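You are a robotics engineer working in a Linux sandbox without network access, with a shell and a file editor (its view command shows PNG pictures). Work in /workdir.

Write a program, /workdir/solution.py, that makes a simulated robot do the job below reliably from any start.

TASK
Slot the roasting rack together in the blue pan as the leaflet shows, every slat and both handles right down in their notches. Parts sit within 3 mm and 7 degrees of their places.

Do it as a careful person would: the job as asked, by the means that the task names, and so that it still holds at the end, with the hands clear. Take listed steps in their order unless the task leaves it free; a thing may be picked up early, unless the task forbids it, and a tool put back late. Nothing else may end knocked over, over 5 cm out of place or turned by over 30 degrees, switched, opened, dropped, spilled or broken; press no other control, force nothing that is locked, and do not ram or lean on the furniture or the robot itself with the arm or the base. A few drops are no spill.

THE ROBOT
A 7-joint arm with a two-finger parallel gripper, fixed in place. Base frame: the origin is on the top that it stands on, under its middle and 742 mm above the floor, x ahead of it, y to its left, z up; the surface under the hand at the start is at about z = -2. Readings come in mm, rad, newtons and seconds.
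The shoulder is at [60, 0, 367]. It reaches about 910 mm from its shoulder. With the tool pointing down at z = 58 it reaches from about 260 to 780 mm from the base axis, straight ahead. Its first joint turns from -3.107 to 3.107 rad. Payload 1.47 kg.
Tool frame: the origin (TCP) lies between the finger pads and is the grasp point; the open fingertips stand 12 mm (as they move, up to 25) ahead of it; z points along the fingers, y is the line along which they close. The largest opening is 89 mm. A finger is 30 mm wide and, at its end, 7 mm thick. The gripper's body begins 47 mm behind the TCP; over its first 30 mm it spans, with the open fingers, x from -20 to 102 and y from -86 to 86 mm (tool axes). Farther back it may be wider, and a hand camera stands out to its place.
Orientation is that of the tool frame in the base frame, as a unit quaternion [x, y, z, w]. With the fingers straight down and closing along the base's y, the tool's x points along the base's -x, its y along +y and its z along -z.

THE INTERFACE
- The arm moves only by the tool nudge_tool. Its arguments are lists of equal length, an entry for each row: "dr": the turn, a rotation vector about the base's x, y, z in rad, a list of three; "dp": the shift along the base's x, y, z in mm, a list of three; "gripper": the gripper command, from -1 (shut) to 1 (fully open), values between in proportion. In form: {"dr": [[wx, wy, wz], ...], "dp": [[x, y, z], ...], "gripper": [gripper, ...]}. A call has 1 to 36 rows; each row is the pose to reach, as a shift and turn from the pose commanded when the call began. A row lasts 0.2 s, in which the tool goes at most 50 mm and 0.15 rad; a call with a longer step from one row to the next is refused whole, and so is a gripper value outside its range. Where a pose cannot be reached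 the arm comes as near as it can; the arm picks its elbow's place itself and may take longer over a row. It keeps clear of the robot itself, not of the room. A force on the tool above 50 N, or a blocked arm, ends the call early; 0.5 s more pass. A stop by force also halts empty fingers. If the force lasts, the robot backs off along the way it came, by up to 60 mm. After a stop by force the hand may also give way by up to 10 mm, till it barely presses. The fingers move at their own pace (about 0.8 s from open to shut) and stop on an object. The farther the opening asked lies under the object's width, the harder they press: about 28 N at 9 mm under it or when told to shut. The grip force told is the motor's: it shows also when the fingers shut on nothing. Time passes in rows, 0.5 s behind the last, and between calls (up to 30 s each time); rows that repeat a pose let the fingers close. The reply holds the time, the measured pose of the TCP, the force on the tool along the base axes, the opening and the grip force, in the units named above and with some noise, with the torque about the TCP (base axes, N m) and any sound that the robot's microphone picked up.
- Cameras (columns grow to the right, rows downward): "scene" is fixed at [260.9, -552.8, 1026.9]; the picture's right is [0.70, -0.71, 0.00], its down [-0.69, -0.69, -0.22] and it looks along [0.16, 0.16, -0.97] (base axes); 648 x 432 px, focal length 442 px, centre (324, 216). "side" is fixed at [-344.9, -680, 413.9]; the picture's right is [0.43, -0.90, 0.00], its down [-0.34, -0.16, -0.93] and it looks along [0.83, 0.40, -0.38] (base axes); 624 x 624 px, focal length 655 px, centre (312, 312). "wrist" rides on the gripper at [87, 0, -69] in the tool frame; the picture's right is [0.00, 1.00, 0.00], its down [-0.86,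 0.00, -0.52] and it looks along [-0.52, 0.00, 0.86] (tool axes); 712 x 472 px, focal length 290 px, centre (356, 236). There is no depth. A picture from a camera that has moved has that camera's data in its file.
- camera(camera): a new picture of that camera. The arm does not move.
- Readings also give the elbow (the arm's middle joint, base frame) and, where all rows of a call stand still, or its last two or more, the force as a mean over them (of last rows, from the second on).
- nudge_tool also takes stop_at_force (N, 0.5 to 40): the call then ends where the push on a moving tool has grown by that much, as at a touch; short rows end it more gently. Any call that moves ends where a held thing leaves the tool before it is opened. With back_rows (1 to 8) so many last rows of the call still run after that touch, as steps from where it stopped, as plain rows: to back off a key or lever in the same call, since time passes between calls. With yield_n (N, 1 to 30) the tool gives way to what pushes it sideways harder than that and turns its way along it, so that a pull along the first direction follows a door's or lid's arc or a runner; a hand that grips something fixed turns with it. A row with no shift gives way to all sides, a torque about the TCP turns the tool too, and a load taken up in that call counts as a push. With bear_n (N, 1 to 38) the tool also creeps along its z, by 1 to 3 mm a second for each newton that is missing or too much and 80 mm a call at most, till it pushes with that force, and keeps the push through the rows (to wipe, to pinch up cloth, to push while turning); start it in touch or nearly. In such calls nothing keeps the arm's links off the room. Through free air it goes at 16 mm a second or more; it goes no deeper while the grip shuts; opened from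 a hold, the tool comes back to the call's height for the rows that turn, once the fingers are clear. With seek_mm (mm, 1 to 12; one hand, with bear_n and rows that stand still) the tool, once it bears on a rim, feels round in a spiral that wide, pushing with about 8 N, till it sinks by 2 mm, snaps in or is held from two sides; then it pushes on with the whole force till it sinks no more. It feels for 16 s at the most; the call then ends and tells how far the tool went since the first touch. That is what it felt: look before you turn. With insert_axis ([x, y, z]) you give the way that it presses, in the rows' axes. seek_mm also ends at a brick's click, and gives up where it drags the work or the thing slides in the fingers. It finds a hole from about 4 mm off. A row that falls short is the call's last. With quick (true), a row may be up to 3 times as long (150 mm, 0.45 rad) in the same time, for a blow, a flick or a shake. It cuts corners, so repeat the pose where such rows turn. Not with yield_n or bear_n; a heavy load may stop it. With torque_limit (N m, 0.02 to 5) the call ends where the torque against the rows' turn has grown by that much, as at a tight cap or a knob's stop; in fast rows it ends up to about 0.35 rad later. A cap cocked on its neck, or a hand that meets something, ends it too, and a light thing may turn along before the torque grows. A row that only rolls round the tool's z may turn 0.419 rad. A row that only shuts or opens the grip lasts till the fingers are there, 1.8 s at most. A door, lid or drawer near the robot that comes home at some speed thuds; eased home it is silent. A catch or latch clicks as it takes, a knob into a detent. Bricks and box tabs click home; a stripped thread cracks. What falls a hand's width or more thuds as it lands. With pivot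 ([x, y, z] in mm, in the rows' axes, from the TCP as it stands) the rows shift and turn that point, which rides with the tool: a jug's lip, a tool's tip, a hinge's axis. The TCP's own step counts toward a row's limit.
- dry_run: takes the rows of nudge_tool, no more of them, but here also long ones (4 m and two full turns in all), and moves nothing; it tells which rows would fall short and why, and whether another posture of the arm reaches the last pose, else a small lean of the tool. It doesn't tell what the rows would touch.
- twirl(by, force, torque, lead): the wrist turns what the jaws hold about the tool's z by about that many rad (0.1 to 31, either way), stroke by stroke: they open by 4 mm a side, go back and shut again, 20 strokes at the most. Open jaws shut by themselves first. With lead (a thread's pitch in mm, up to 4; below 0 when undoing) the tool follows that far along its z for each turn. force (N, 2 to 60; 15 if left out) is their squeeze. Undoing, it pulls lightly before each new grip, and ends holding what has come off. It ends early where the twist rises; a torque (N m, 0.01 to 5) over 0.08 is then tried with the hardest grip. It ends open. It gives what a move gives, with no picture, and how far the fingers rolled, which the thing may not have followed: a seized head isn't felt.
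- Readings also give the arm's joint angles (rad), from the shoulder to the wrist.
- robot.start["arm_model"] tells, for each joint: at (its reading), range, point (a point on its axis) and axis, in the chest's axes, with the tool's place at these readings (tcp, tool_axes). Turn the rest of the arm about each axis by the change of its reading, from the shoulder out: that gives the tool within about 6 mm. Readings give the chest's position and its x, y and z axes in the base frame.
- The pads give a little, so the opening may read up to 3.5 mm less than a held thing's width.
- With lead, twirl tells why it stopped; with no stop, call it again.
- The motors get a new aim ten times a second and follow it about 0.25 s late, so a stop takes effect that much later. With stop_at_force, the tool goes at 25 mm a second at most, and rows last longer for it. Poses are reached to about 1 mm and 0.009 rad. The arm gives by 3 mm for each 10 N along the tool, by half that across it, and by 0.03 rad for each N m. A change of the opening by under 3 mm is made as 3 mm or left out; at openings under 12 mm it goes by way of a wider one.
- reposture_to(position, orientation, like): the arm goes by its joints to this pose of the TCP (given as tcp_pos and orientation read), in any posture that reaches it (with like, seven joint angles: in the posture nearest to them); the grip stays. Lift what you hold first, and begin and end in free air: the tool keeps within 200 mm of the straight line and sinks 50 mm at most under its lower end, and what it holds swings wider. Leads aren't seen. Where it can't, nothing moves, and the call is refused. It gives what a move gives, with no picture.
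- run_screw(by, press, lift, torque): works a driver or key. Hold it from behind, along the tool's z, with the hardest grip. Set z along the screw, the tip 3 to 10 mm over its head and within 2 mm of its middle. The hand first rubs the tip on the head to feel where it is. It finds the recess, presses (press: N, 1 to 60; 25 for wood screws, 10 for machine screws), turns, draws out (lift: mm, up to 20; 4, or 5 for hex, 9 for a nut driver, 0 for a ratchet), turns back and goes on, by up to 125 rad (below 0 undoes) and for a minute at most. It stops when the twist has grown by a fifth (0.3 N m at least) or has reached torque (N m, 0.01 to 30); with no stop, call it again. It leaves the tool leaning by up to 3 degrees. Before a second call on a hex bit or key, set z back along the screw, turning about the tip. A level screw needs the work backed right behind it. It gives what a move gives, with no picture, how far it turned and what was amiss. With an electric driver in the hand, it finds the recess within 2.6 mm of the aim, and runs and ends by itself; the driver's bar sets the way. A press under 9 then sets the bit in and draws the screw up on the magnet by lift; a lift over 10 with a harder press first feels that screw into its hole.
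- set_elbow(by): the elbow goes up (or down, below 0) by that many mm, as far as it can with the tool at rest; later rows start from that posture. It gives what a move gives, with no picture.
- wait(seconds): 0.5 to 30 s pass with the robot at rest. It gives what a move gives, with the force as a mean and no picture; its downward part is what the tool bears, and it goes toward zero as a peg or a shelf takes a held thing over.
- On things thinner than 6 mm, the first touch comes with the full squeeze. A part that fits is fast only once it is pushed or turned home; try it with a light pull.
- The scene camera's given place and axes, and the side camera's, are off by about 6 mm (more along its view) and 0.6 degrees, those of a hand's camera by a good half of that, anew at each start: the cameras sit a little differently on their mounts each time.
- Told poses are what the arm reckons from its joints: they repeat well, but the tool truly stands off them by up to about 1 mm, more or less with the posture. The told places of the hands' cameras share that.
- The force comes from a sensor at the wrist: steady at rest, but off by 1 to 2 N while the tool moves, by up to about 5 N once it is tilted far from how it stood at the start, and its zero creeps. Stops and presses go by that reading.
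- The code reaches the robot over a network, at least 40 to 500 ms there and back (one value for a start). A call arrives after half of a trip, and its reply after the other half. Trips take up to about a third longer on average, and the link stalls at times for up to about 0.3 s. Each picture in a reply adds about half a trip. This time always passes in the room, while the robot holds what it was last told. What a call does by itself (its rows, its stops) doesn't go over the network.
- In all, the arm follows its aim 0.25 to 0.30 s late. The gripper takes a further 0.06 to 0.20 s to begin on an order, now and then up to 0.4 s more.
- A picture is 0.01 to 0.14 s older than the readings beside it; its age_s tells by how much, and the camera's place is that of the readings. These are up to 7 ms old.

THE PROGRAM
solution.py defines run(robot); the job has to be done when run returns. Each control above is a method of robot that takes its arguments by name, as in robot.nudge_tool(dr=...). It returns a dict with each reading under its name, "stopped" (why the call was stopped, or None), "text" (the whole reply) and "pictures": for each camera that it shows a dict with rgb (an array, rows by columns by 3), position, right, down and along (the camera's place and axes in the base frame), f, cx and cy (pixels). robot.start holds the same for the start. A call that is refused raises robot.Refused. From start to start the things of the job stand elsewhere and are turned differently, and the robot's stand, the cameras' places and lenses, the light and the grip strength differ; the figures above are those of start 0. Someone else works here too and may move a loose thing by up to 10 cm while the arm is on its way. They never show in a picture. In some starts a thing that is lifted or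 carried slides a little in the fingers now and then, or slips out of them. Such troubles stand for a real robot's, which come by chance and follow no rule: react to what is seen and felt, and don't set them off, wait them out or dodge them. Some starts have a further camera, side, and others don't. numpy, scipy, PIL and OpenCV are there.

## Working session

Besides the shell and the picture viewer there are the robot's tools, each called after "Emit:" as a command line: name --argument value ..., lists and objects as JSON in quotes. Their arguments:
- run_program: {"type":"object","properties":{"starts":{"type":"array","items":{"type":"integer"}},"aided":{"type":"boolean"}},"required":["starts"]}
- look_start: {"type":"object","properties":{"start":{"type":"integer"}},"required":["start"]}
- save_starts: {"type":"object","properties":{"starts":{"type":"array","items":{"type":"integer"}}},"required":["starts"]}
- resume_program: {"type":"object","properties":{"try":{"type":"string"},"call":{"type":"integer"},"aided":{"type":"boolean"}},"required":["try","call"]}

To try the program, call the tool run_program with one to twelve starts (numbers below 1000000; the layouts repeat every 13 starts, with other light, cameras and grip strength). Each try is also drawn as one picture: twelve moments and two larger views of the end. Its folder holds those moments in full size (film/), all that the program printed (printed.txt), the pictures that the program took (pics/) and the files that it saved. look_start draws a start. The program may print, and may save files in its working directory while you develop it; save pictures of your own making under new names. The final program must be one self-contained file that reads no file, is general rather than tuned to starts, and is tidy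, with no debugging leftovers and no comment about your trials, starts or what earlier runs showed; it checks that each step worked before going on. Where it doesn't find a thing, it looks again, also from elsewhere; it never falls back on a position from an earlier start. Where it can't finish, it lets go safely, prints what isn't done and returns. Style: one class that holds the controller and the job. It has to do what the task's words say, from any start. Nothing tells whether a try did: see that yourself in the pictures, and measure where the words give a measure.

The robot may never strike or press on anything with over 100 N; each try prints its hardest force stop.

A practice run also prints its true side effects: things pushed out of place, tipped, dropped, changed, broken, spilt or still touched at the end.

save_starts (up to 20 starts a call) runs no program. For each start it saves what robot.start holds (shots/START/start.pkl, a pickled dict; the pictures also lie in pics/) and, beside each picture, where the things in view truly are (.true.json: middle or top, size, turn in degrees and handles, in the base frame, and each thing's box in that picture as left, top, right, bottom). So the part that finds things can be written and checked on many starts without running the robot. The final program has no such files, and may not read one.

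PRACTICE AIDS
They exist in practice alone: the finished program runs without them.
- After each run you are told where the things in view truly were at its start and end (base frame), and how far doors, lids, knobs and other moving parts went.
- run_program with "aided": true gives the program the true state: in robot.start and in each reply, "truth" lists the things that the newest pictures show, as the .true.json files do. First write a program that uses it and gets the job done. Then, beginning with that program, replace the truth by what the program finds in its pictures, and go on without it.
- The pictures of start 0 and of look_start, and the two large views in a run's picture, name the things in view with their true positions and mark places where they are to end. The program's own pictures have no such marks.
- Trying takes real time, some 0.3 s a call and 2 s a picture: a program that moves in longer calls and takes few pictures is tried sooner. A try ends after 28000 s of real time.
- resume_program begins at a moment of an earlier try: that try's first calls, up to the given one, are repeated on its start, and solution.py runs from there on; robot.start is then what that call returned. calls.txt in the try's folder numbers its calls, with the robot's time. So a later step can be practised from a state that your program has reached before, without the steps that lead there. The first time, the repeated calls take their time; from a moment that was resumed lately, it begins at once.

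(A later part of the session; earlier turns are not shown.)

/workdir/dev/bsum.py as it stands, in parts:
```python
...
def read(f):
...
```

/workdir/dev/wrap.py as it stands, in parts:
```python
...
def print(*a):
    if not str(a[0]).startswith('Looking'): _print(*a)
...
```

Emit:
run_program --starts '[163,164,165,166,167,169,170,171,172,173,174,175]' --aided false

```text
start 163: the program ran to its end; ended at 765 s after 416 calls; force stops 0; side effects: none; picture: runs/068_start163/film.png
truly, at the start (base frame, mm): blue roasting pan middle [488.0, -10.0, 10.0], turned 140.0 degrees; notched plate middle [267.0, 271.0, 37.0], turned -113.0 degrees; notched plate middle [221.0, 290.0, 37.0], turned -113.0 degrees; red lifting handle middle [359.0, 231.0, 37.0], turned -113.0 degrees; steel slat middle [797.0, -228.0, 15.0], turned -132.0 degrees; steel slat middle [774.0, -207.0, 15.0], turned -132.0 degrees; steel slat middle [751.0, -187.0, 15.0], turned -132.0 degrees; steel slat middle [728.0, -166.0, 15.0], turned -132.0 degrees; steel slat middle [705.0, -145.0, 15.0], turned -132.0 degrees; steel slat middle [682.0, -125.0, 15.0], turned -132.0 degrees; steel slat middle [659.0, -104.0, 15.0], turned -132.0 degrees; red lifting handle middle [313.0, 251.0, 37.0], turned -113.0 degrees; plate board middle [290.0, 261.0, 4.0], turned 157.0 degrees
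truly, at the end (base frame, mm): blue roasting pan middle [485.0, -11.0, 10.0], turned 141.0 degrees; notched plate middle [411.0, 48.0, 29.0], turned -129.0 degrees; notched plate middle [560.0, -70.0, 29.0], turned -129.0 degrees; red lifting handle middle [426.0, -86.0, 75.0], turned 141.0 degrees; steel slat middle [531.0, 45.0, 48.0], turned 141.0 degrees; steel slat middle [441.0, -67.0, 48.0], turned 141.0 degrees; steel slat middle [516.0, 26.0, 42.0], turned 142.0 degrees; steel slat middle [456.0, -49.0, 42.0], turned 141.0 degrees; steel slat middle [501.0, 8.0, 37.0], turned 141.0 degrees; steel slat middle [471.0, -30.0, 37.0], turned 142.0 degrees; steel slat middle [486.0, -11.0, 31.0], turned 141.0 degrees; red lifting handle middle [546.0, 64.0, 75.0], turned 141.0 degrees; slat board middle [727.0, -170.0, 2.0], turned 139.0 degrees; rack leaflet middle [328.0, -236.0, 125.0], turned 139.0 degrees; plate board middle [290.0, 258.0, 4.0], turned 157.0 degrees
Looking for it: a plate slipped out of the fingers.
Looking for it: a slat slipped out of the fingers.
The rack is slotted together.

start 164: the program ran to its end; ended at 687 s after 396 calls; force stops 0; side effects: none; picture: runs/068_start164/film.png
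truly, at the start (base frame, mm): blue roasting pan middle [207.0, -387.0, 10.0], turned 85.0 degrees; notched plate middle [319.0, -70.0, 37.0], turned 174.0 degrees; notched plate middle [324.0, -20.0, 37.0], turned 174.0 degrees; red lifting handle middle [309.0, -169.0, 36.0], turned 174.0 degrees; steel slat middle [194.0, -773.0, 15.0], turned 173.0 degrees; steel slat middle [197.0, -742.0, 15.0], turned 173.0 degrees; steel slat middle [201.0, -711.0, 15.0], turned 173.0 degrees; steel slat middle [205.0, -681.0, 15.0], turned 173.0 degrees; steel slat middle [209.0, -650.0, 15.0], turned 173.0 degrees; steel slat middle [213.0, -619.0, 15.0], turned 173.0 degrees; steel slat middle [216.0, -588.0, 15.0], turned 173.0 degrees; red lifting handle middle [314.0, -120.0, 36.0], turned 174.0 degrees; slat board middle [205.0, -681.0, 2.0], turned 83.0 degrees; rack leaflet middle [-62.0, -356.0, 124.0], turned 77.0 degrees; plate board middle [316.0, -95.0, 4.0], turned 84.0 degrees
truly, at the end (base frame, mm): blue roasting pan middle [211.0, -381.0, 10.0], turned 84.0 degrees; notched plate middle [220.0, -286.0, 29.0], turned 174.0 degrees; notched plate middle [200.0, -475.0, 29.0], turned 174.0 degrees; red lifting handle middle [115.0, -370.0, 74.0], turned 84.0 degrees; steel slat middle [282.0, -388.0, 47.0], turned 84.0 degrees; steel slat middle [139.0, -373.0, 47.0], turned 84.0 degrees; steel slat middle [258.0, -385.0, 42.0], turned 84.0 degrees; steel slat middle [163.0, -375.0, 42.0], turned 84.0 degrees; steel slat middle [234.0, -383.0, 36.0], turned 84.0 degrees; steel slat middle [186.0, -378.0, 36.0], turned 84.0 degrees; steel slat middle [210.0, -381.0, 31.0], turned 84.0 degrees; red lifting handle middle [306.0, -390.0, 74.0], turned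 84.0 degrees; slat board middle [202.0, -682.0, 2.0], turned 83.0 degrees; rack leaflet middle [-62.0, -356.0, 124.0], turned 77.0 degrees; plate board middle [317.0, -93.0, 4.0], turned 83.0 degrees
The rack is slotted together.

start 165: the program ran to its end; ended at 673 s after 386 calls; force stops 0; side effects: none; picture: runs/068_start165/film.png
truly, at the start (base frame, mm): blue roasting pan middle [217.0, 526.0, 17.0], turned 91.0 degrees; notched plate middle [235.0, 871.0, 44.0], turned 171.0 degrees; notched plate middle [243.0, 920.0, 44.0], turned 171.0 degrees; red lifting handle middle [219.0, 772.0, 43.0], turned 171.0 degrees; steel slat middle [288.0, 133.0, 22.0], turned -169.0 degrees; steel slat middle [282.0, 163.0, 22.0], turned -169.0 degrees; steel slat middle [276.0, 194.0, 22.0], turned -169.0 degrees; steel slat middle [270.0, 224.0, 22.0], turned -169.0 degrees; steel slat middle [264.0, 255.0, 22.0], turned -169.0 degrees; steel slat middle [258.0, 285.0, 22.0], turned -169.0 degrees; steel slat middle [252.0, 315.0, 22.0], turned -169.0 degrees; red lifting handle middle [227.0, 821.0, 43.0], turned 171.0 degrees; slat board middle [270.0, 224.0, 9.0], turned 101.0 degrees
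truly, at the end (base frame, mm): blue roasting pan middle [222.0, 528.0, 17.0], turned 92.0 degrees; notched plate middle [219.0, 622.0, 36.0], turned -178.0 degrees; notched plate middle [225.0, 433.0, 36.0], turned -178.0 degrees; red lifting handle middle [126.0, 525.0, 81.0], turned -88.0 degrees; steel slat middle [294.0, 530.0, 54.0], turned -88.0 degrees; steel slat middle [150.0, 525.0, 54.0], turned -88.0 degrees; steel slat middle [270.0, 529.0, 49.0], turned -88.0 degrees; steel slat middle [174.0, 526.0, 49.0], turned -88.0 degrees; steel slat middle [246.0, 528.0, 43.0], turned -88.0 degrees; steel slat middle [198.0, 526.0, 43.0], turned -88.0 degrees; steel slat middle [222.0, 527.0, 38.0], turned -88.0 degrees; red lifting handle middle [318.0, 531.0, 81.0], turned -88.0 degrees; plate board middle [231.0, 847.0, 11.0], turned 80.0 degrees; rack leaflet middle [-76.0, 490.0, 131.0], turned 91.0 degrees; slat board middle [272.0, 221.0, 9.0], turned 101.0 degrees
The rack is slotted together.

start 166: the program ran to its end; ended at 721 s after 413 calls; force stops 0; side effects: none; picture: runs/068_start166/film.png
truly, at the start (base frame, mm): blue roasting pan middle [598.0, 47.0, 13.0], turned 135.0 degrees; notched plate middle [796.0, 293.0, 40.0], turned 143.0 degrees; notched plate middle [826.0, 333.0, 40.0], turned 143.0 degrees; red lifting handle middle [735.0, 213.0, 40.0], turned 143.0 degrees; steel slat middle [287.0, -218.0, 18.0], turned 136.0 degrees; steel slat middle [308.0, -196.0, 18.0], turned 136.0 degrees; steel slat middle [330.0, -173.0, 18.0], turned 136.0 degrees; steel slat middle [351.0, -151.0, 18.0], turned 136.0 degrees; steel slat middle [372.0, -128.0, 18.0], turned 136.0 degrees; steel slat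 middle [394.0, -106.0, 18.0], turned 136.0 degrees; steel slat middle [415.0, -83.0, 18.0], turned 136.0 degrees; red lifting handle middle [765.0, 253.0, 40.0], turned 143.0 degrees; rack leaflet middle [357.0, 310.0, 128.0], turned 35.0 degrees; plate board middle [781.0, 273.0, 7.0], turned 53.0 degrees
truly, at the end (base frame, mm): blue roasting pan middle [595.0, 42.0, 13.0], turned 135.0 degrees; notched plate middle [529.0, 110.0, 32.0], turned -135.0 degrees; notched plate middle [663.0, -25.0, 32.0], turned -135.0 degrees; red lifting handle middle [528.0, -25.0, 78.0], turned 135.0 degrees; steel slat middle [646.0, 93.0, 51.0], turned 135.0 degrees; steel slat middle [545.0, -9.0, 51.0], turned 135.0 degrees; steel slat middle [630.0, 76.0, 45.0], turned 135.0 degrees; steel slat middle [561.0, 9.0, 45.0], turned 135.0 degrees; steel slat middle [613.0, 60.0, 40.0], turned 135.0 degrees; steel slat middle [579.0, 25.0, 40.0], turned 135.0 degrees; steel slat middle [596.0, 43.0, 34.0], turned 135.0 degrees; red lifting handle middle [664.0, 110.0, 78.0], turned 135.0 degrees; plate board middle [780.0, 271.0, 7.0], turned 53.0 degrees; rack leaflet middle [357.0, 310.0, 128.0], turned 35.0 degrees
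Looking for it: a slat slipped out of the fingers.
The rack is slotted together.

start 167: the program ran to its end; ended at 728 s after 409 calls; force stops 0; side effects: none; picture: runs/068_start167/film.png
truly, at the start (base frame, mm): blue roasting pan middle [450.0, -365.0, 9.0], turned 5.0 degrees; notched plate middle [751.0, -271.0, 36.0], turned 92.0 degrees; notched plate middle [801.0, -270.0, 36.0], turned 92.0 degrees; red lifting handle middle [651.0, -274.0, 36.0], turned 92.0 degrees; steel slat middle [31.0, -337.0, 14.0], turned 91.0 degrees; steel slat middle [62.0, -336.0, 14.0], turned 91.0 degrees; steel slat middle [93.0, -335.0, 14.0], turned 91.0 degrees; steel slat middle [124.0, -334.0, 14.0], turned 91.0 degrees; steel slat middle [155.0, -334.0, 14.0], turned 91.0 degrees; steel slat middle [186.0, -333.0, 14.0], turned 91.0 degrees; steel slat middle [217.0, -332.0, 14.0], turned 91.0 degrees; red lifting handle middle [701.0, -273.0, 36.0], turned 92.0 degrees; slat board middle [124.0, -334.0, 1.0], turned 1.0 degrees
truly, at the end (base frame, mm): blue roasting pan middle [450.0, -368.0, 9.0], turned 5.0 degrees; notched plate middle [545.0, -361.0, 28.0], turned 95.0 degrees; notched plate middle [356.0, -377.0, 28.0], turned 95.0 degrees; red lifting handle middle [442.0, -273.0, 74.0], turned -175.0 degrees; steel slat middle [456.0, -441.0, 47.0], turned -175.0 degrees; steel slat middle [444.0, -297.0, 47.0], turned -175.0 degrees; steel slat middle [454.0, -416.0, 41.0], turned -175.0 degrees; steel slat middle [446.0, -321.0, 41.0], turned -175.0 degrees; steel slat middle [453.0, -393.0, 36.0], turned -175.0 degrees; steel slat middle [449.0, -345.0, 36.0], turned -175.0 degrees; steel slat middle [450.0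, -369.0, 30.0], turned -175.0 degrees; red lifting handle middle [458.0, -464.0, 74.0], turned -175.0 degrees; plate board middle [719.0, -272.0, 3.0], turned 2.0 degrees; rack leaflet middle [461.0, -24.0, 124.0], turned 10.0 degrees
Looking for it: a slat slipped out of the fingers.
The rack is slotted together.

start 169: the program ran to its end; ended at 662 s after 390 calls; force stops 0; side effects: none; picture: runs/068_start169/film.png
truly, at the start (base frame, mm): blue roasting pan middle [456.0, -351.0, 11.0], turned -10.0 degrees; notched plate middle [771.0, -346.0, 38.0], turned 87.0 degrees; notched plate middle [821.0, -348.0, 38.0], turned 87.0 degrees; red lifting handle middle [672.0, -341.0, 38.0], turned 87.0 degrees; steel slat middle [43.0, -311.0, 16.0], turned 93.0 degrees; steel slat middle [74.0, -309.0, 16.0], turned 93.0 degrees; steel slat middle [105.0, -307.0, 16.0], turned 93.0 degrees; steel slat middle [136.0, -306.0, 16.0], turned 93.0 degrees; steel slat middle [167.0, -304.0, 16.0], turned 93.0 degrees; steel slat middle [198.0, -303.0, 16.0], turned 93.0 degrees; steel slat middle [229.0, -301.0, 16.0], turned 93.0 degrees; red lifting handle middle [722.0, -343.0, 38.0], turned 87.0 degrees; slat board middle [136.0, -306.0, 3.0], turned 3.0 degrees; rack leaflet middle [490.0, -50.0, 126.0], turned -1.0 degrees
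truly, at the end (base frame, mm): blue roasting pan middle [451.0, -357.0, 11.0], turned -9.0 degrees; notched plate middle [357.0, -343.0, 30.0], turned 81.0 degrees; notched plate middle [545.0, -372.0, 30.0], turned 81.0 degrees; red lifting handle middle [436.0, -453.0, 76.0], turned 171.0 degrees; steel slat middle [462.0, -287.0, 49.0], turned 171.0 degrees; steel slat middle [440.0, -429.0, 49.0], turned 171.0 degrees; steel slat middle [458.0, -310.0, 43.0], turned 171.0 degrees; steel slat middle [444.0, -405.0, 43.0], turned 171.0 degrees; steel slat middle [454.0, -334.0, 38.0], turned 171.0 degrees; steel slat middle [447.0, -382.0, 38.0], turned 171.0 degrees; steel slat middle [451.0, -358.0, 32.0], turned 171.0 degrees; red lifting handle middle [466.0, -263.0, 76.0], turned 171.0 degrees; rack leaflet middle [490.0, -50.0, 126.0], turned -1.0 degrees; plate board middle [748.0, -342.0, 5.0], turned -3.0 degrees; slat board middle [134.0, -307.0, 3.0], turned 3.0 degrees
The rack is slotted together.

start 170: the program ran to its end; ended at 651 s after 369 calls; force stops 0; side effects: none; picture: runs/068_start170/film.png
truly, at the start (base frame, mm): blue roasting pan middle [280.0, -357.0, 16.0], turned 95.0 degrees; notched plate middle [345.0, -6.0, 43.0], turned 171.0 degrees; notched plate middle [353.0, 44.0, 43.0], turned 171.0 degrees; red lifting handle middle [329.0, -104.0, 43.0], turned 171.0 degrees; steel slat middle [283.0, -745.0, 21.0], turned 178.0 degrees; steel slat middle [284.0, -714.0, 21.0], turned 178.0 degrees; steel slat middle [286.0, -683.0, 21.0], turned 178.0 degrees; steel slat middle [287.0, -652.0, 21.0], turned 178.0 degrees; steel slat middle [288.0, -621.0, 21.0], turned 178.0 degrees; steel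 slat middle [290.0, -590.0, 21.0], turned 178.0 degrees; steel slat middle [291.0, -559.0, 21.0], turned 178.0 degrees; red lifting handle middle [337.0, -55.0, 43.0], turned 171.0 degrees; rack leaflet middle [11.0, -369.0, 131.0], turned 86.0 degrees; slat board middle [287.0, -652.0, 8.0], turned 88.0 degrees
truly, at the end (base frame, mm): blue roasting pan middle [282.0, -357.0, 16.0], turned 94.0 degrees; notched plate middle [276.0, -263.0, 35.0], turned -176.0 degrees; notched plate middle [290.0, -452.0, 35.0], turned -176.0 degrees; red lifting handle middle [187.0, -365.0, 81.0], turned 94.0 degrees; steel slat middle [355.0, -352.0, 54.0], turned 94.0 degrees; steel slat middle [211.0, -363.0, 54.0], turned 94.0 degrees; steel slat middle [331.0, -354.0, 48.0], turned 94.0 degrees; steel slat middle [235.0, -361.0, 48.0], turned 94.0 degrees; steel slat middle [307.0, -356.0, 43.0], turned 94.0 degrees; steel slat middle [259.0, -359.0, 43.0], turned 94.0 degrees; steel slat middle [283.0, -357.0, 37.0], turned 94.0 degrees; red lifting handle middle [378.0, -350.0, 81.0], turned 94.0 degrees; slat board middle [290.0, -656.0, 8.0], turned 87.0 degrees; rack leaflet middle [11.0, -369.0, 131.0], turned 86.0 degrees; plate board middle [343.0, -30.0, 10.0], turned 80.0 degrees
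The rack is slotted together.

start 171: the program ran to its end; ended at 777 s after 390 calls; force stops 0; side effects: none; picture: runs/068_start171/film.png
truly, at the start (base frame, mm): blue roasting pan middle [396.0, 463.0, 14.0], turned 76.0 degrees; notched plate middle [407.0, 795.0, 41.0], turned 179.0 degrees; notched plate middle [408.0, 845.0, 41.0], turned 179.0 degrees; red lifting handle middle [405.0, 695.0, 40.0], turned 179.0 degrees; steel slat middle [338.0, 57.0, 19.0], turned 175.0 degrees; steel slat middle [341.0, 88.0, 19.0], turned 175.0 degrees; steel slat middle [343.0, 119.0, 19.0], turned 175.0 degrees; steel slat middle [346.0, 150.0, 19.0], turned 175.0 degrees; steel slat middle [349.0, 181.0, 19.0], turned 175.0 degrees; steel slat middle [352.0, 211.0, 19.0], turned 175.0 degrees; steel slat middle [355.0, 242.0, 19.0], turned 175.0 degrees; red lifting handle middle [406.0, 745.0, 40.0], turned 179.0 degrees; rack leaflet middle [48.0, 436.0, 128.0], turned 93.0 degrees
truly, at the end (base frame, mm): blue roasting pan middle [401.0, 460.0, 14.0], turned 76.0 degrees; notched plate middle [423.0, 552.0, 33.0], turned 166.0 degrees; notched plate middle [379.0, 367.0, 33.0], turned 166.0 degrees; red lifting handle middle [308.0, 482.0, 78.0], turned -104.0 degrees; steel slat middle [471.0, 443.0, 51.0], turned -103.0 degrees; steel slat middle [331.0, 476.0, 51.0], turned -103.0 degrees; steel slat middle [448.0, 448.0, 46.0], turned -104.0 degrees; steel slat middle [354.0, 471.0, 46.0], turned -104.0 degrees; steel slat middle [424.0, 454.0, 40.0], turned -103.0 degrees; steel slat middle [378.0, 465.0, 40.0], turned -104.0 degrees; steel slat middle [401.0, 459.0, 35.0], turned -103.0 degrees; red lifting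 handle middle [494.0, 437.0, 78.0], turned -104.0 degrees; plate board middle [407.0, 765.0, 8.0], turned 89.0 degrees; slat board middle [348.0, 148.0, 6.0], turned 85.0 degrees
Looking for it: a slat slipped out of the fingers.
The rack is slotted together.

start 172: the simulator could not run this start; take another

start 173: the program ran to its end; ended at 690 s after 373 calls; force stops 0; side effects: none; picture: runs/068_start173/film.png
truly, at the start (base frame, mm): blue roasting pan middle [431.0, -364.0, 9.0], turned 168.0 degrees; notched plate middle [760.0, -383.0, 36.0], turned 92.0 degrees; notched plate middle [810.0, -382.0, 36.0], turned 92.0 degrees; red lifting handle middle [660.0, -386.0, 35.0], turned 92.0 degrees; steel slat middle [20.0, -368.0, 14.0], turned 90.0 degrees; steel slat middle [51.0, -368.0, 14.0], turned 90.0 degrees; steel slat middle [82.0, -368.0, 14.0], turned 90.0 degrees; steel slat middle [113.0, -368.0, 14.0], turned 90.0 degrees; steel slat middle [144.0, -368.0, 14.0], turned 90.0 degrees; steel slat middle [175.0, -367.0, 14.0], turned 90.0 degrees; steel slat middle [206.0, -367.0, 14.0], turned 90.0 degrees; red lifting handle middle [710.0, -384.0, 35.0], turned 92.0 degrees; slat board middle [113.0, -368.0, 1.0], turned 0.0 degrees
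truly, at the end (base frame, mm): blue roasting pan middle [427.0, -372.0, 9.0], turned 169.0 degrees; notched plate middle [334.0, -354.0, 28.0], turned 79.0 degrees; notched plate middle [520.0, -391.0, 28.0], turned 79.0 degrees; red lifting handle middle [408.0, -466.0, 74.0], turned 169.0 degrees; steel slat middle [441.0, -302.0, 46.0], turned 169.0 degrees; steel slat middle [413.0, -443.0, 46.0], turned 169.0 degrees; steel slat middle [436.0, -326.0, 41.0], turned 169.0 degrees; steel slat middle [417.0, -420.0, 41.0], turned 169.0 degrees; steel slat middle [432.0, -349.0, 35.0], turned 169.0 degrees; steel slat middle [422.0, -396.0, 35.0], turned 169.0 degrees; steel slat middle [427.0, -372.0, 30.0], turned 169.0 degrees; red lifting handle middle [446.0, -279.0, 74.0], turned 169.0 degrees; rack leaflet middle [466.0, -95.0, 124.0], turned 0.0 degrees; plate board middle [734.0, -386.0, 3.0], turned 2.0 degrees; slat board middle [111.0, -367.0, 1.0], turned 1.0 degrees
The rack is slotted together.

start 174: the program ran to its end; ended at 633 s after 398 calls; force stops 0; side effects: none; picture: runs/068_start174/film.png
truly, at the start (base frame, mm): blue roasting pan middle [486.0, -314.0, 12.0], turned -75.0 degrees; notched plate middle [794.0, -286.0, 39.0], turned 93.0 degrees; notched plate middle [843.0, -283.0, 39.0], turned 93.0 degrees; red lifting handle middle [694.0, -290.0, 39.0], turned 93.0 degrees; steel slat middle [66.0, -286.0, 17.0], turned 92.0 degrees; steel slat middle [97.0, -285.0, 17.0], turned 92.0 degrees; steel slat middle [128.0, -284.0, 17.0], turned 92.0 degrees; steel slat middle [159.0, -282.0, 17.0], turned 92.0 degrees; steel slat middle [190.0, -281.0, 17.0], turned 92.0 degrees; steel slat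 middle [221.0, -280.0, 17.0], turned 92.0 degrees; steel slat middle [252.0, -278.0, 17.0], turned 92.0 degrees; red lifting handle middle [744.0, -288.0, 39.0], turned 93.0 degrees; rack leaflet middle [505.0, -10.0, 127.0], turned 0.0 degrees
truly, at the end (base frame, mm): blue roasting pan middle [478.0, -316.0, 12.0], turned -75.0 degrees; notched plate middle [454.0, -224.0, 31.0], turned -165.0 degrees; notched plate middle [503.0, -408.0, 31.0], turned -165.0 degrees; red lifting handle middle [386.0, -341.0, 77.0], turned 105.0 degrees; steel slat middle [548.0, -298.0, 50.0], turned 105.0 degrees; steel slat middle [409.0, -335.0, 50.0], turned 105.0 degrees; steel slat middle [525.0, -304.0, 44.0], turned 105.0 degrees; steel slat middle [432.0, -329.0, 44.0], turned 105.0 degrees; steel slat middle [502.0, -310.0, 39.0], turned 105.0 degrees; steel slat middle [456.0, -323.0, 39.0], turned 105.0 degrees; steel slat middle [480.0, -316.0, 33.0], turned 105.0 degrees; red lifting handle middle [571.0, -291.0, 77.0], turned 105.0 degrees; plate board middle [770.0, -285.0, 6.0], turned 3.0 degrees; rack leaflet middle [505.0, -10.0, 127.0], turned 0.0 degrees
The rack is slotted together.

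start 175: the program ran to its end; ended at 656 s after 376 calls; force stops 0; side effects: none; picture: runs/068_start175/film.png
truly, at the start (base frame, mm): blue roasting pan middle [439.0, 320.0, 13.0], turned 91.0 degrees; notched plate middle [504.0, 676.0, 40.0], turned 173.0 degrees; notched plate middle [510.0, 725.0, 40.0], turned 173.0 degrees; red lifting handle middle [491.0, 576.0, 40.0], turned 173.0 degrees; steel slat middle [424.0, -64.0, 18.0], turned 176.0 degrees; steel slat middle [426.0, -33.0, 18.0], turned 176.0 degrees; steel slat middle [428.0, -2.0, 18.0], turned 176.0 degrees; steel slat middle [430.0, 29.0, 18.0], turned 176.0 degrees; steel slat middle [432.0, 60.0, 18.0], turned 176.0 degrees; steel slat middle [435.0, 91.0, 18.0], turned 176.0 degrees; steel slat middle [437.0, 122.0, 18.0], turned 176.0 degrees; red lifting handle middle [497.0, 626.0, 40.0], turned 173.0 degrees; slat board middle [430.0, 29.0, 5.0], turned 86.0 degrees; rack leaflet middle [137.0, 403.0, 128.0], turned 94.0 degrees
truly, at the end (base frame, mm): blue roasting pan middle [443.0, 318.0, 13.0], turned 92.0 degrees; notched plate middle [440.0, 413.0, 32.0], turned -178.0 degrees; notched plate middle [447.0, 223.0, 32.0], turned -178.0 degrees; red lifting handle middle [347.0, 314.0, 78.0], turned -88.0 degrees; steel slat middle [515.0, 321.0, 51.0], turned -88.0 degrees; steel slat middle [372.0, 315.0, 51.0], turned -88.0 degrees; steel slat middle [491.0, 320.0, 45.0], turned -88.0 degrees; steel slat middle [395.0, 316.0, 45.0], turned -88.0 degrees; steel slat middle [467.0, 319.0, 40.0], turned -88.0 degrees; steel slat middle [419.0, 317.0, 40.0], turned -88.0 degrees; steel slat middle [443.0, 318.0, 34.0], turned -88.0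 degrees; red lifting handle middle [539.0, 322.0, 78.0], turned -88.0 degrees; plate board middle [501.0, 648.0, 7.0], turned 82.0 degrees; rack leaflet middle [137.0, 403.0, 128.0], turned 94.0 degrees; slat board middle [431.0, 25.0, 5.0], turned 86.0 degrees
The rack is slotted together.
```

```bash
cd /workdir; cp solution.py dev/final_v12.py; ls runs/068_start163 runs/068_start163/film; cat > dev/chk68.py <<'EOF'
import numpy as np
D={
163:([485,-11,10,141],[[411,48,29,-129],[560,-70,29,-129]],[[426,-86,75,141],[546,64,75,141]],[[531,45,48,141],[441,-67,48,141],[516,26,42,142],[456,-49,42,141],[501,8,37,141],[471,-30,37,142],[486,-11,31,141]]),
164:([211,-381,10,84],[[220,-286,29,174],[200,-475,29,174]],[[115,-370,74,84],[306,-390,74,84]],[[282,-388,47,84],[139,-373,47,84],[258,-385,42,84],[163,-375,42,84],[234,-383,36,84],[186,-378,36,84],[210,-381,31,84]]),
165:([222,528,17,92],[[219,622,36,-178],[225,433,36,-178]],[[126,525,81,-88],[318,531,81,-88]],[[294,530,54,-88],[150,525,54,-88],[270,529,49,-88],[174,526,49,-88],[246,528,43,-88],[198,526,43,-88],[222,527,38,-88]]),
166:([595,42,13,135],[[529,110,32,-135],[663,-25,32,-135]],[[528,-25,78,135],[664,110,78,135]],[[646,93,51,135],[545,-9,51,135],[630,76,45,135],[561,9,45,135],[613,60,40,135],[579,25,40,135],[596,43,34,135]]),
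167:([450,-368,9,5],[[545,-361,28,95],[356,-377,28,95]],[[442,-273,74,-175],[458,-464,74,-175]],[[456,-441,47,-175],[444,-297,47,-175],[454,-416,41,-175],[446,-321,41,-175],[453,-393,36,-175],[449,-345,36,-175],[450,-369,30,-175]]),
169:([451,-357,11,-9],[[357,-343,30,81],[545,-372,30,81]],[[436,-453,76,171],[466,-263,76,171]],[[462,-287,49,171],[440,-429,49,171],[458,-310,43,171],[444,-405,43,171],[454,-334,38,171],[447,-382,38,171],[451,-358,32,171]]),
170:([282,-357,16,94],[[276,-263,35,-176],[290,-452,35,-176]],[[187,-365,81,94],[378,-350,81,94]],[[355,-352,54,94],[211,-363,54,94],[331,-354,48,94],[235,-361,48,94],[307,-356,43,94],[259,-359,43,94],[283,-357,37,94]]),
171:([401,460,14,76],[[423,552,33,166],[379,367,33,166]],[[308,482,78,-104],[494,437,78,-104]],[[471,443,51,-103],[331,476,51,-103],[448,448,46,-104],[354,471,46,-104],[424,454,40,-103],[378,465,40,-104],[401,459,35,-103]]),
173:([427,-372,9,169],[[334,-354,28,79],[520,-391,28,79]],[[408,-466,74,169],[446,-279,74,169]],[[441,-302,46,169],[413,-443,46,169],[436,-326,41,169],[417,-420,41,169],[432,-349,35,169],[422,-396,35,169],[427,-372,30,169]]),
174:([478,-316,12,-75],[[454,-224,31,-165],[503,-408,31,-165]],[[386,-341,77,105],[571,-291,77,105]],[[548,-298,50,105],[409,-335,50,105],[525,-304,44,105],[432,-329,44,105],[502,-310,39,105],[456,-323,39,105],[480,-316,33,105]]),
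175:([443,318,13,92],[[440,413,32,-178],[447,223,32,-178]],[[347,314,78,-88],[539,322,78,-88]],[[515,321,51,-88],[372,315,51,-88],[491,320,45,-88],[395,316,45,-88],[467,319,40,-88],[419,317,40,-88],[443,318,34,-88]]),
}
for s,(pan,pl,ha,sl) in D.items():
    a=np.radians(pan[3]); R=np.array([[np.cos(a),-np.sin(a)],[np.sin(a),np.cos(a)]])
    exy=[];ez=[];ea=[]
    for grp,name in((pl,'p'),(ha,'h'),(sl,'s')):
        for p in grp:
            x,y=(np.array(p[:2])-pan[:2])@R; z=p[2]-pan[2]
            if name=='p': want=(95*np.sign(x),0,19); yaw=90
            elif name=='h': want=(0,96*np.sign(y),64.7); yaw=0
            else:
                k=round(y/24); want=(0,24*k,21+5.43*abs(k)); yaw=0
            exy.append(np.hypot(x-want[0],y-want[1])); ez.append(abs(z-want[2])); ea.append(abs((p[3]-pan[3]-yaw+90)%180-90))
    print(s,'xy %.1f z %.1f yaw %d'%(max(exy),max(ez),max(ea)))
EOF
python3 dev/chk68.py
```

```text
runs/068_start163:
calls.txt
film
film.png
pics
printed.txt
solution.py

runs/068_start163/film:
00_0s.png
01_26s.png
02_66s.png
03_90s.png
04_116s.png
05_175s.png
06_244s.png
07_305s.png
08_377s.png
09_469s.png
10_659s.png
11_765s.png
163 xy 1.5 z 0.7 yaw 1
164 xy 1.3 z 0.7 yaw 0
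165 xy 1.2 z 0.7 yaw 0
166 xy 1.5 z 0.7 yaw 0
167 xy 1.4 z 0.7 yaw 0
169 xy 1.3 z 0.7 yaw 0
170 xy 1.5 z 0.7 yaw 0
171 xy 1.4 z 0.7 yaw 1
173 xy 1.4 z 0.4 yaw 0
174 xy 2.0 z 0.7 yaw 0
175 xy 1.1 z 0.7 yaw 0
```

View /workdir/runs/068_start163/film.png

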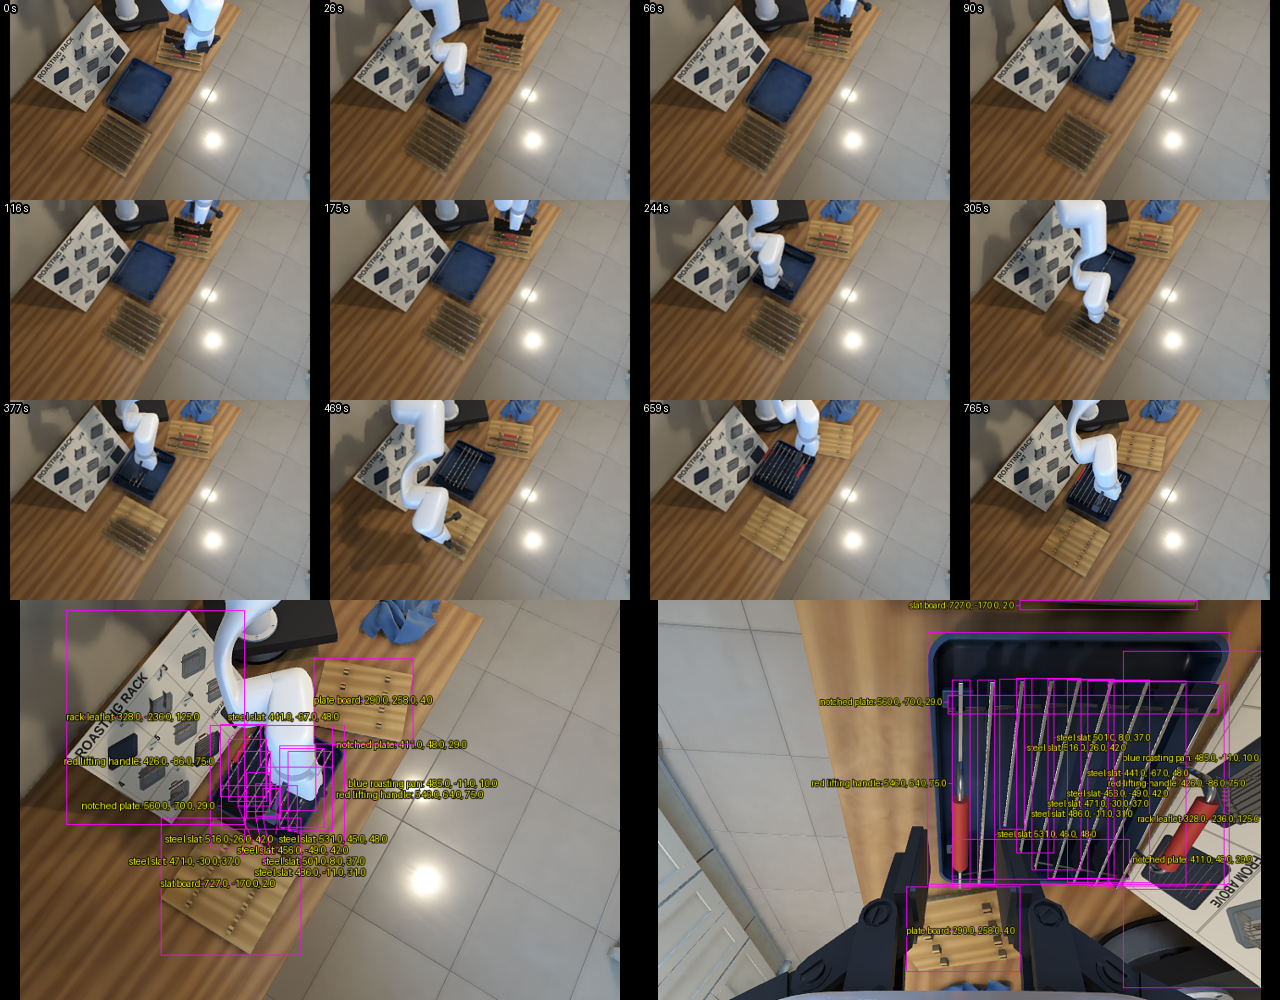

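```bash
cd /workdir && sed -n 1,75p solution.py && grep -n "#" solution.py | sed -n 1,80p | cut -c1-120 && grep -n -i "trial\|earlier\|practice\|debug\|todo" solution.py; grep -n "^class \|^def run" solution.py
```

```text
"""Slots the roasting rack together in the blue pan, in the leaflet's order.

Lengths are in mm, angles in rad, forces in N. A pose on the table is (x, y, yaw) in the base
frame. The x axis of a part runs along it, that of a board along its slots, and that of the pan
along its long side, as the slats will. Heights count from the table or from a part's lower edge.
"""
from contextlib import suppress
from itertools import product
from types import SimpleNamespace

import cv2
import numpy as np
from scipy import ndimage
from scipy.optimize import least_squares
from scipy.spatial.transform import Rotation

UP = np.array([0.0, 0.0, 1.0])

# The arm and the hand.
SHOULDER = np.array([60.0, 0.0, 367.0])
WRIST_BACK, WRIST_ASIDE, WRIST_REACH = 246.7, 76.0, 640.0
NEAREST, EASY_REACH = 210.0, (235.0, 694.0)
EASY_TWIST, MAX_TWIST = 2.4, 2.95
STAND = (-135.0, 135.0, -145.0, 230.0)
MAX_OPENING, FINGERTIP = 89.0, 24.0
CARRY_HEIGHT, SURVEY_HEIGHT, HEADROOM = 200.0, 345.0, 100.0

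# The pan, the boards and the parts.
RIM_HALF, RIM_HEIGHT, PAN_FLOOR = (147.1, 124.6), 36.0, 4.0
BOARD_TOP, BLOCK_AT, HOLDER_HALF, MAX_SLANT = 12.0, 60.0, 8.0, 0.5
PLATE_AT, NOTCH_PITCH, NOTCH_RISE, LOWEST_SEAT = 95.0, 24.0, 5.43, 28.0
BAR_HEIGHT, RED_HEIGHT, MAX_ROLL, MAX_LOAD = 22.0, 58.0, 0.08, 5.0
MAP_CELL = 4.0
MAP_AXIS = np.arange(-1150, 1151, MAP_CELL)

# half: half length; top: height of the upper edge at the middle and at the end; crown: where
# shut fingertips land on the middle; grip: height of the TCP; entry: depth of the joint;
# balance: height of the centre of mass; stations: how far off its middle it may be taken;
# probes: where it is pressed home (along, height).
PLATE = SimpleNamespace(name="plate", half=106.0, top=(42.0, 66.0), crown=45.4, grip=44.0,
                        thick=3.0, jaws=24.0, entry=19.0, balance=27.5,
                        stations=(58, 72, 92), probes=[(0, 45.4)])
SLAT = SimpleNamespace(name="slat", half=114.0, top=(22.0, 22.0), crown=22.0, grip=29.0,
                       thick=3.0, jaws=19.0, entry=18.0, balance=11.0, stations=(25, 50, 75, 100),
                       probes=[(0, 22.0)])
HANDLE = SimpleNamespace(name="handle", half=114.0, top=(22.0, 22.0), crown=65.0, grip=58.0,
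                         thick=14.0, jaws=34.0, entry=18.0, stations=(8, 15, 22),
                         probes=[(-76, 22.0), (76, 22.0)])

# How a fallen part may lie off the place where it left the hand: along, across, over the floor,
# yaw and pitch.
SUNK = [(4, 5, 2, 0.015, 0.01)]
TUMBLED = [(18, 18, 8, 0.03, 0.025), (45, 45, 18, 0.2, 0.06), (90, 90, 35, 0.8, 0.12)]
SKIDDED = [(60, 60, 2, 0.9, 0.01)] * 3


class Unfinished(Exception):
    """A step could not be brought to a good end."""


class Astray(Unfinished):
    """A part is neither in the fingers nor where it belongs."""


def wrap(angle):
    return (angle + np.pi) % (2 * np.pi) - np.pi


def heading(yaw):
    return np.array([np.cos(yaw), np.sin(yaw), 0.0])


def azimuth(vector):
    return np.arctan2(vector[1], vector[0])

19:# The arm and the hand.
28:# The pan, the boards and the parts.
36:# half: half length; top: height of the upper edge at the middle and at the end; crown: where
37:# shut fingertips land on the middle; grip: height of the TCP; entry: depth of the joint;
38:# balance: height of the centre of mass; stations: how far off its middle it may be taken;
39:# probes: where it is pressed home (along, height).
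50:# How a fallen part may lie off the place where it left the hand: along, across, over the floor,
51:# yaw and pitch.
324:    # ---------------------------------------------------------------- moving
479:    # ---------------------------------------------------------------- seeing
733:    # ---------------------------------------------------------------- getting to know the table
800:    # ---------------------------------------------------------------- sliding things into reach
969:    # ---------------------------------------------------------------- handling the parts
1231:    # ---------------------------------------------------------------- finding a fallen part
1462:    # ---------------------------------------------------------------- picking a fallen part up
1950:    # ---------------------------------------------------------------- the job
57:class Unfinished(Exception):
61:class Astray(Unfinished):
279:class RackBuilder:
1995:def run(robot):
```

Emit:
run_program --starts '[168,181,185,198]' --aided false

```text
start 168: the simulator could not run this start; take another

start 181: the program ran to its end; ended at 736 s after 377 calls; force stops 0; side effects: none; picture: runs/069_start181/film.png
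truly, at the start (base frame, mm): blue roasting pan middle [525.0, -250.0, 13.0], turned -69.0 degrees; notched plate middle [832.0, -204.0, 40.0], turned 98.0 degrees; notched plate middle [881.0, -196.0, 40.0], turned 98.0 degrees; red lifting handle middle [733.0, -218.0, 39.0], turned 98.0 degrees; steel slat middle [117.0, -293.0, 18.0], turned 97.0 degrees; steel slat middle [148.0, -290.0, 18.0], turned 97.0 degrees; steel slat middle [179.0, -286.0, 18.0], turned 97.0 degrees; steel slat middle [209.0, -282.0, 18.0], turned 97.0 degrees; steel slat middle [240.0, -279.0, 18.0], turned 97.0 degrees; steel slat middle [271.0, -275.0, 18.0], turned 97.0 degrees; steel slat middle [302.0, -272.0, 18.0], turned 97.0 degrees; red lifting handle middle [782.0, -211.0, 39.0], turned 98.0 degrees; slat board middle [209.0, -282.0, 5.0], turned 7.0 degrees
truly, at the end (base frame, mm): blue roasting pan middle [521.0, -252.0, 13.0], turned -69.0 degrees; notched plate middle [487.0, -163.0, 32.0], turned -159.0 degrees; notched plate middle [556.0, -340.0, 32.0], turned -159.0 degrees; red lifting handle middle [433.0, -287.0, 77.0], turned 111.0 degrees; steel slat middle [588.0, -226.0, 50.0], turned 111.0 degrees; steel slat middle [454.0, -278.0, 50.0], turned 112.0 degrees; steel slat middle [566.0, -234.0, 45.0], turned 111.0 degrees; steel slat middle [476.0, -269.0, 45.0], turned 111.0 degrees; steel slat middle [543.0, -243.0, 39.0], turned 111.0 degrees; steel slat middle [498.0, -260.0, 39.0], turned 111.0 degrees; steel slat middle [522.0, -252.0, 34.0], turned 112.0 degrees; red lifting handle middle [611.0, -216.0, 77.0], turned 111.0 degrees; plate board middle [809.0, -202.0, 7.0], turned 9.0 degrees; rack leaflet middle [472.0, 45.0, 127.0], turned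 15.0 degrees
The rack is slotted together.

start 185: the program ran to its end; ended at 701 s after 386 calls; force stops 0; side effects: none; picture: runs/069_start185/film.png
truly, at the start (base frame, mm): blue roasting pan middle [461.0, -315.0, 8.0], turned -2.0 degrees; notched plate middle [792.0, -327.0, 35.0], turned 84.0 degrees; notched plate middle [842.0, -332.0, 35.0], turned 84.0 degrees; red lifting handle middle [692.0, -316.0, 35.0], turned 84.0 degrees; steel slat middle [63.0, -336.0, 13.0], turned 96.0 degrees; steel slat middle [94.0, -333.0, 13.0], turned 96.0 degrees; steel slat middle [124.0, -330.0, 13.0], turned 96.0 degrees; steel slat middle [155.0, -326.0, 13.0], turned 96.0 degrees; steel slat middle [186.0, -323.0, 13.0], turned 96.0 degrees; steel slat middle [217.0, -320.0, 13.0], turned 96.0 degrees; steel slat middle [248.0, -316.0, 13.0], turned 96.0 degrees; red lifting handle middle [742.0, -322.0, 35.0], turned 84.0 degrees; slat board middle [155.0, -326.0, 0.0], turned 6.0 degrees
truly, at the end (base frame, mm): blue roasting pan middle [457.0, -318.0, 8.0], turned -3.0 degrees; notched plate middle [362.0, -313.0, 27.0], turned 87.0 degrees; notched plate middle [552.0, -322.0, 27.0], turned 87.0 degrees; red lifting handle middle [452.0, -414.0, 73.0], turned 177.0 degrees; steel slat middle [460.0, -246.0, 46.0], turned 177.0 degrees; steel slat middle [453.0, -390.0, 46.0], turned 177.0 degrees; steel slat middle [459.0, -270.0, 40.0], turned 177.0 degrees; steel slat middle [454.0, -366.0, 40.0], turned 177.0 degrees; steel slat middle [458.0, -294.0, 35.0], turned 177.0 degrees; steel slat middle [456.0, -342.0, 35.0], turned 177.0 degrees; steel slat middle [457.0, -317.0, 29.0], turned 177.0 degrees; red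 lifting handle middle [462.0, -221.0, 73.0], turned 177.0 degrees; rack leaflet middle [454.0, -10.0, 123.0], turned 0.0 degrees; plate board middle [765.0, -324.0, 2.0], turned -6.0 degrees; slat board middle [153.0, -329.0, 0.0], turned 6.0 degrees
The rack is slotted together.

start 198: the simulator could not run this start; take another
```

```bash
cd /workdir && python3 - <<'EOF'
s=open('dev/chk68.py').read()
s=s.replace("}\nfor s,","""181:([521,-252,13,-69],[[487,-163,32,-159],[556,-340,32,-159]],[[433,-287,77,111],[611,-216,77,111]],[[588,-226,50,111],[454,-278,50,112],[566,-234,45,111],[476,-269,45,111],[543,-243,39,111],[498,-260,39,111],[522,-252,34,112]]),
185:([457,-318,8,-3],[[362,-313,27,87],[552,-322,27,87]],[[452,-414,73,177],[462,-221,73,177]],[[460,-246,46,177],[453,-390,46,177],[459,-270,40,177],[454,-366,40,177],[458,-294,35,177],[456,-342,35,177],[457,-317,29,177]]),
}
for s,""")
exec(s)
EOF
cmp solution.py runs/069_start185/solution.py && cmp solution.py runs/068_start163/solution.py && echo same
```

```text
163 xy 1.5 z 0.7 yaw 1
164 xy 1.3 z 0.7 yaw 0
165 xy 1.2 z 0.7 yaw 0
166 xy 1.5 z 0.7 yaw 0
167 xy 1.4 z 0.7 yaw 0
169 xy 1.3 z 0.7 yaw 0
170 xy 1.5 z 0.7 yaw 0
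171 xy 1.4 z 0.7 yaw 1
173 xy 1.4 z 0.4 yaw 0
174 xy 2.0 z 0.7 yaw 0
175 xy 1.1 z 0.7 yaw 0
181 xy 1.7 z 0.7 yaw 1
185 xy 1.1 z 0.7 yaw 0
same
```

View /workdir/runs/069_start181/film.png

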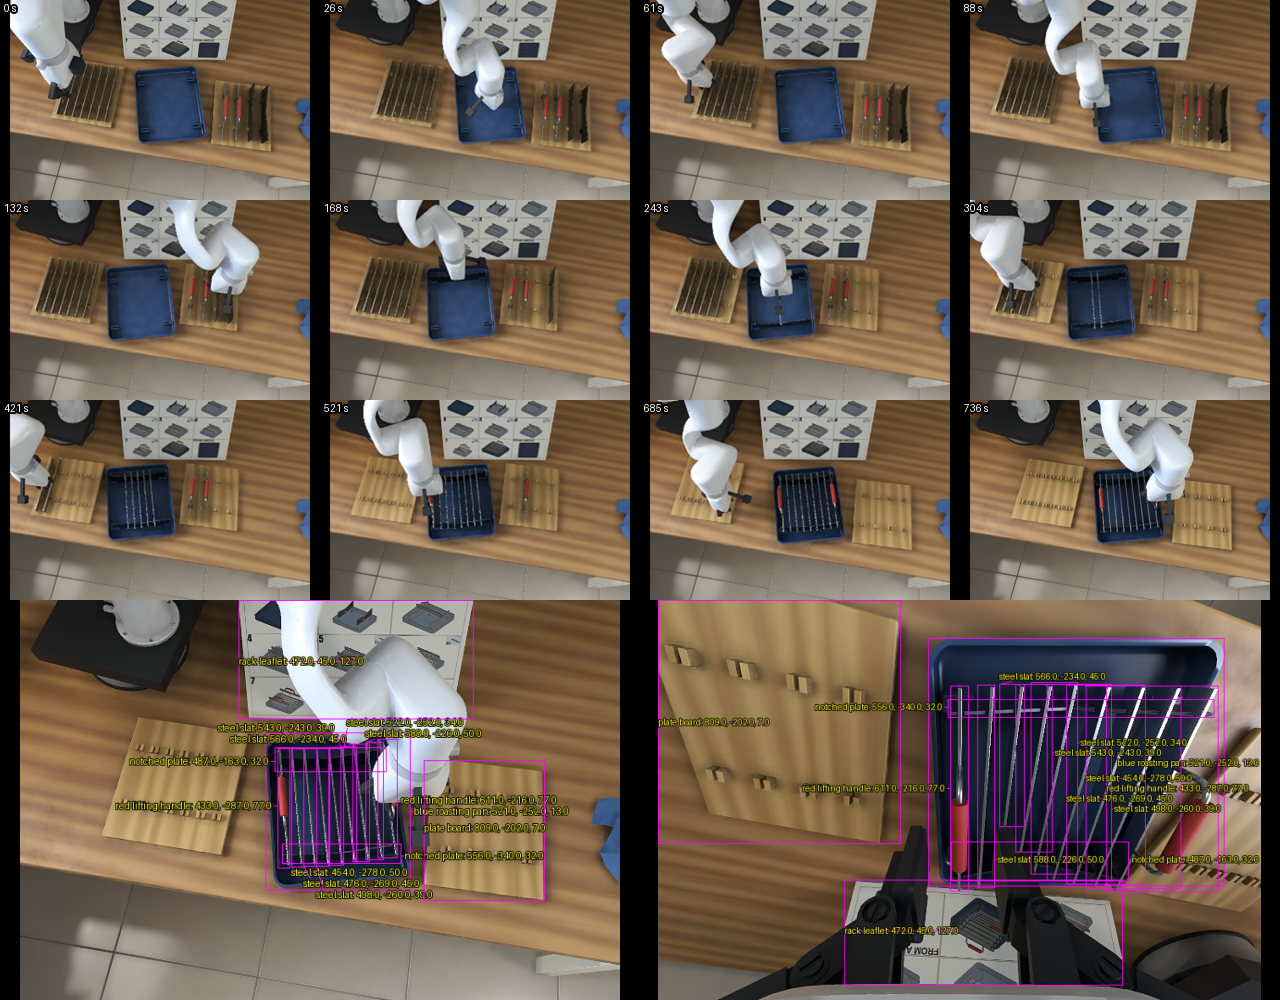

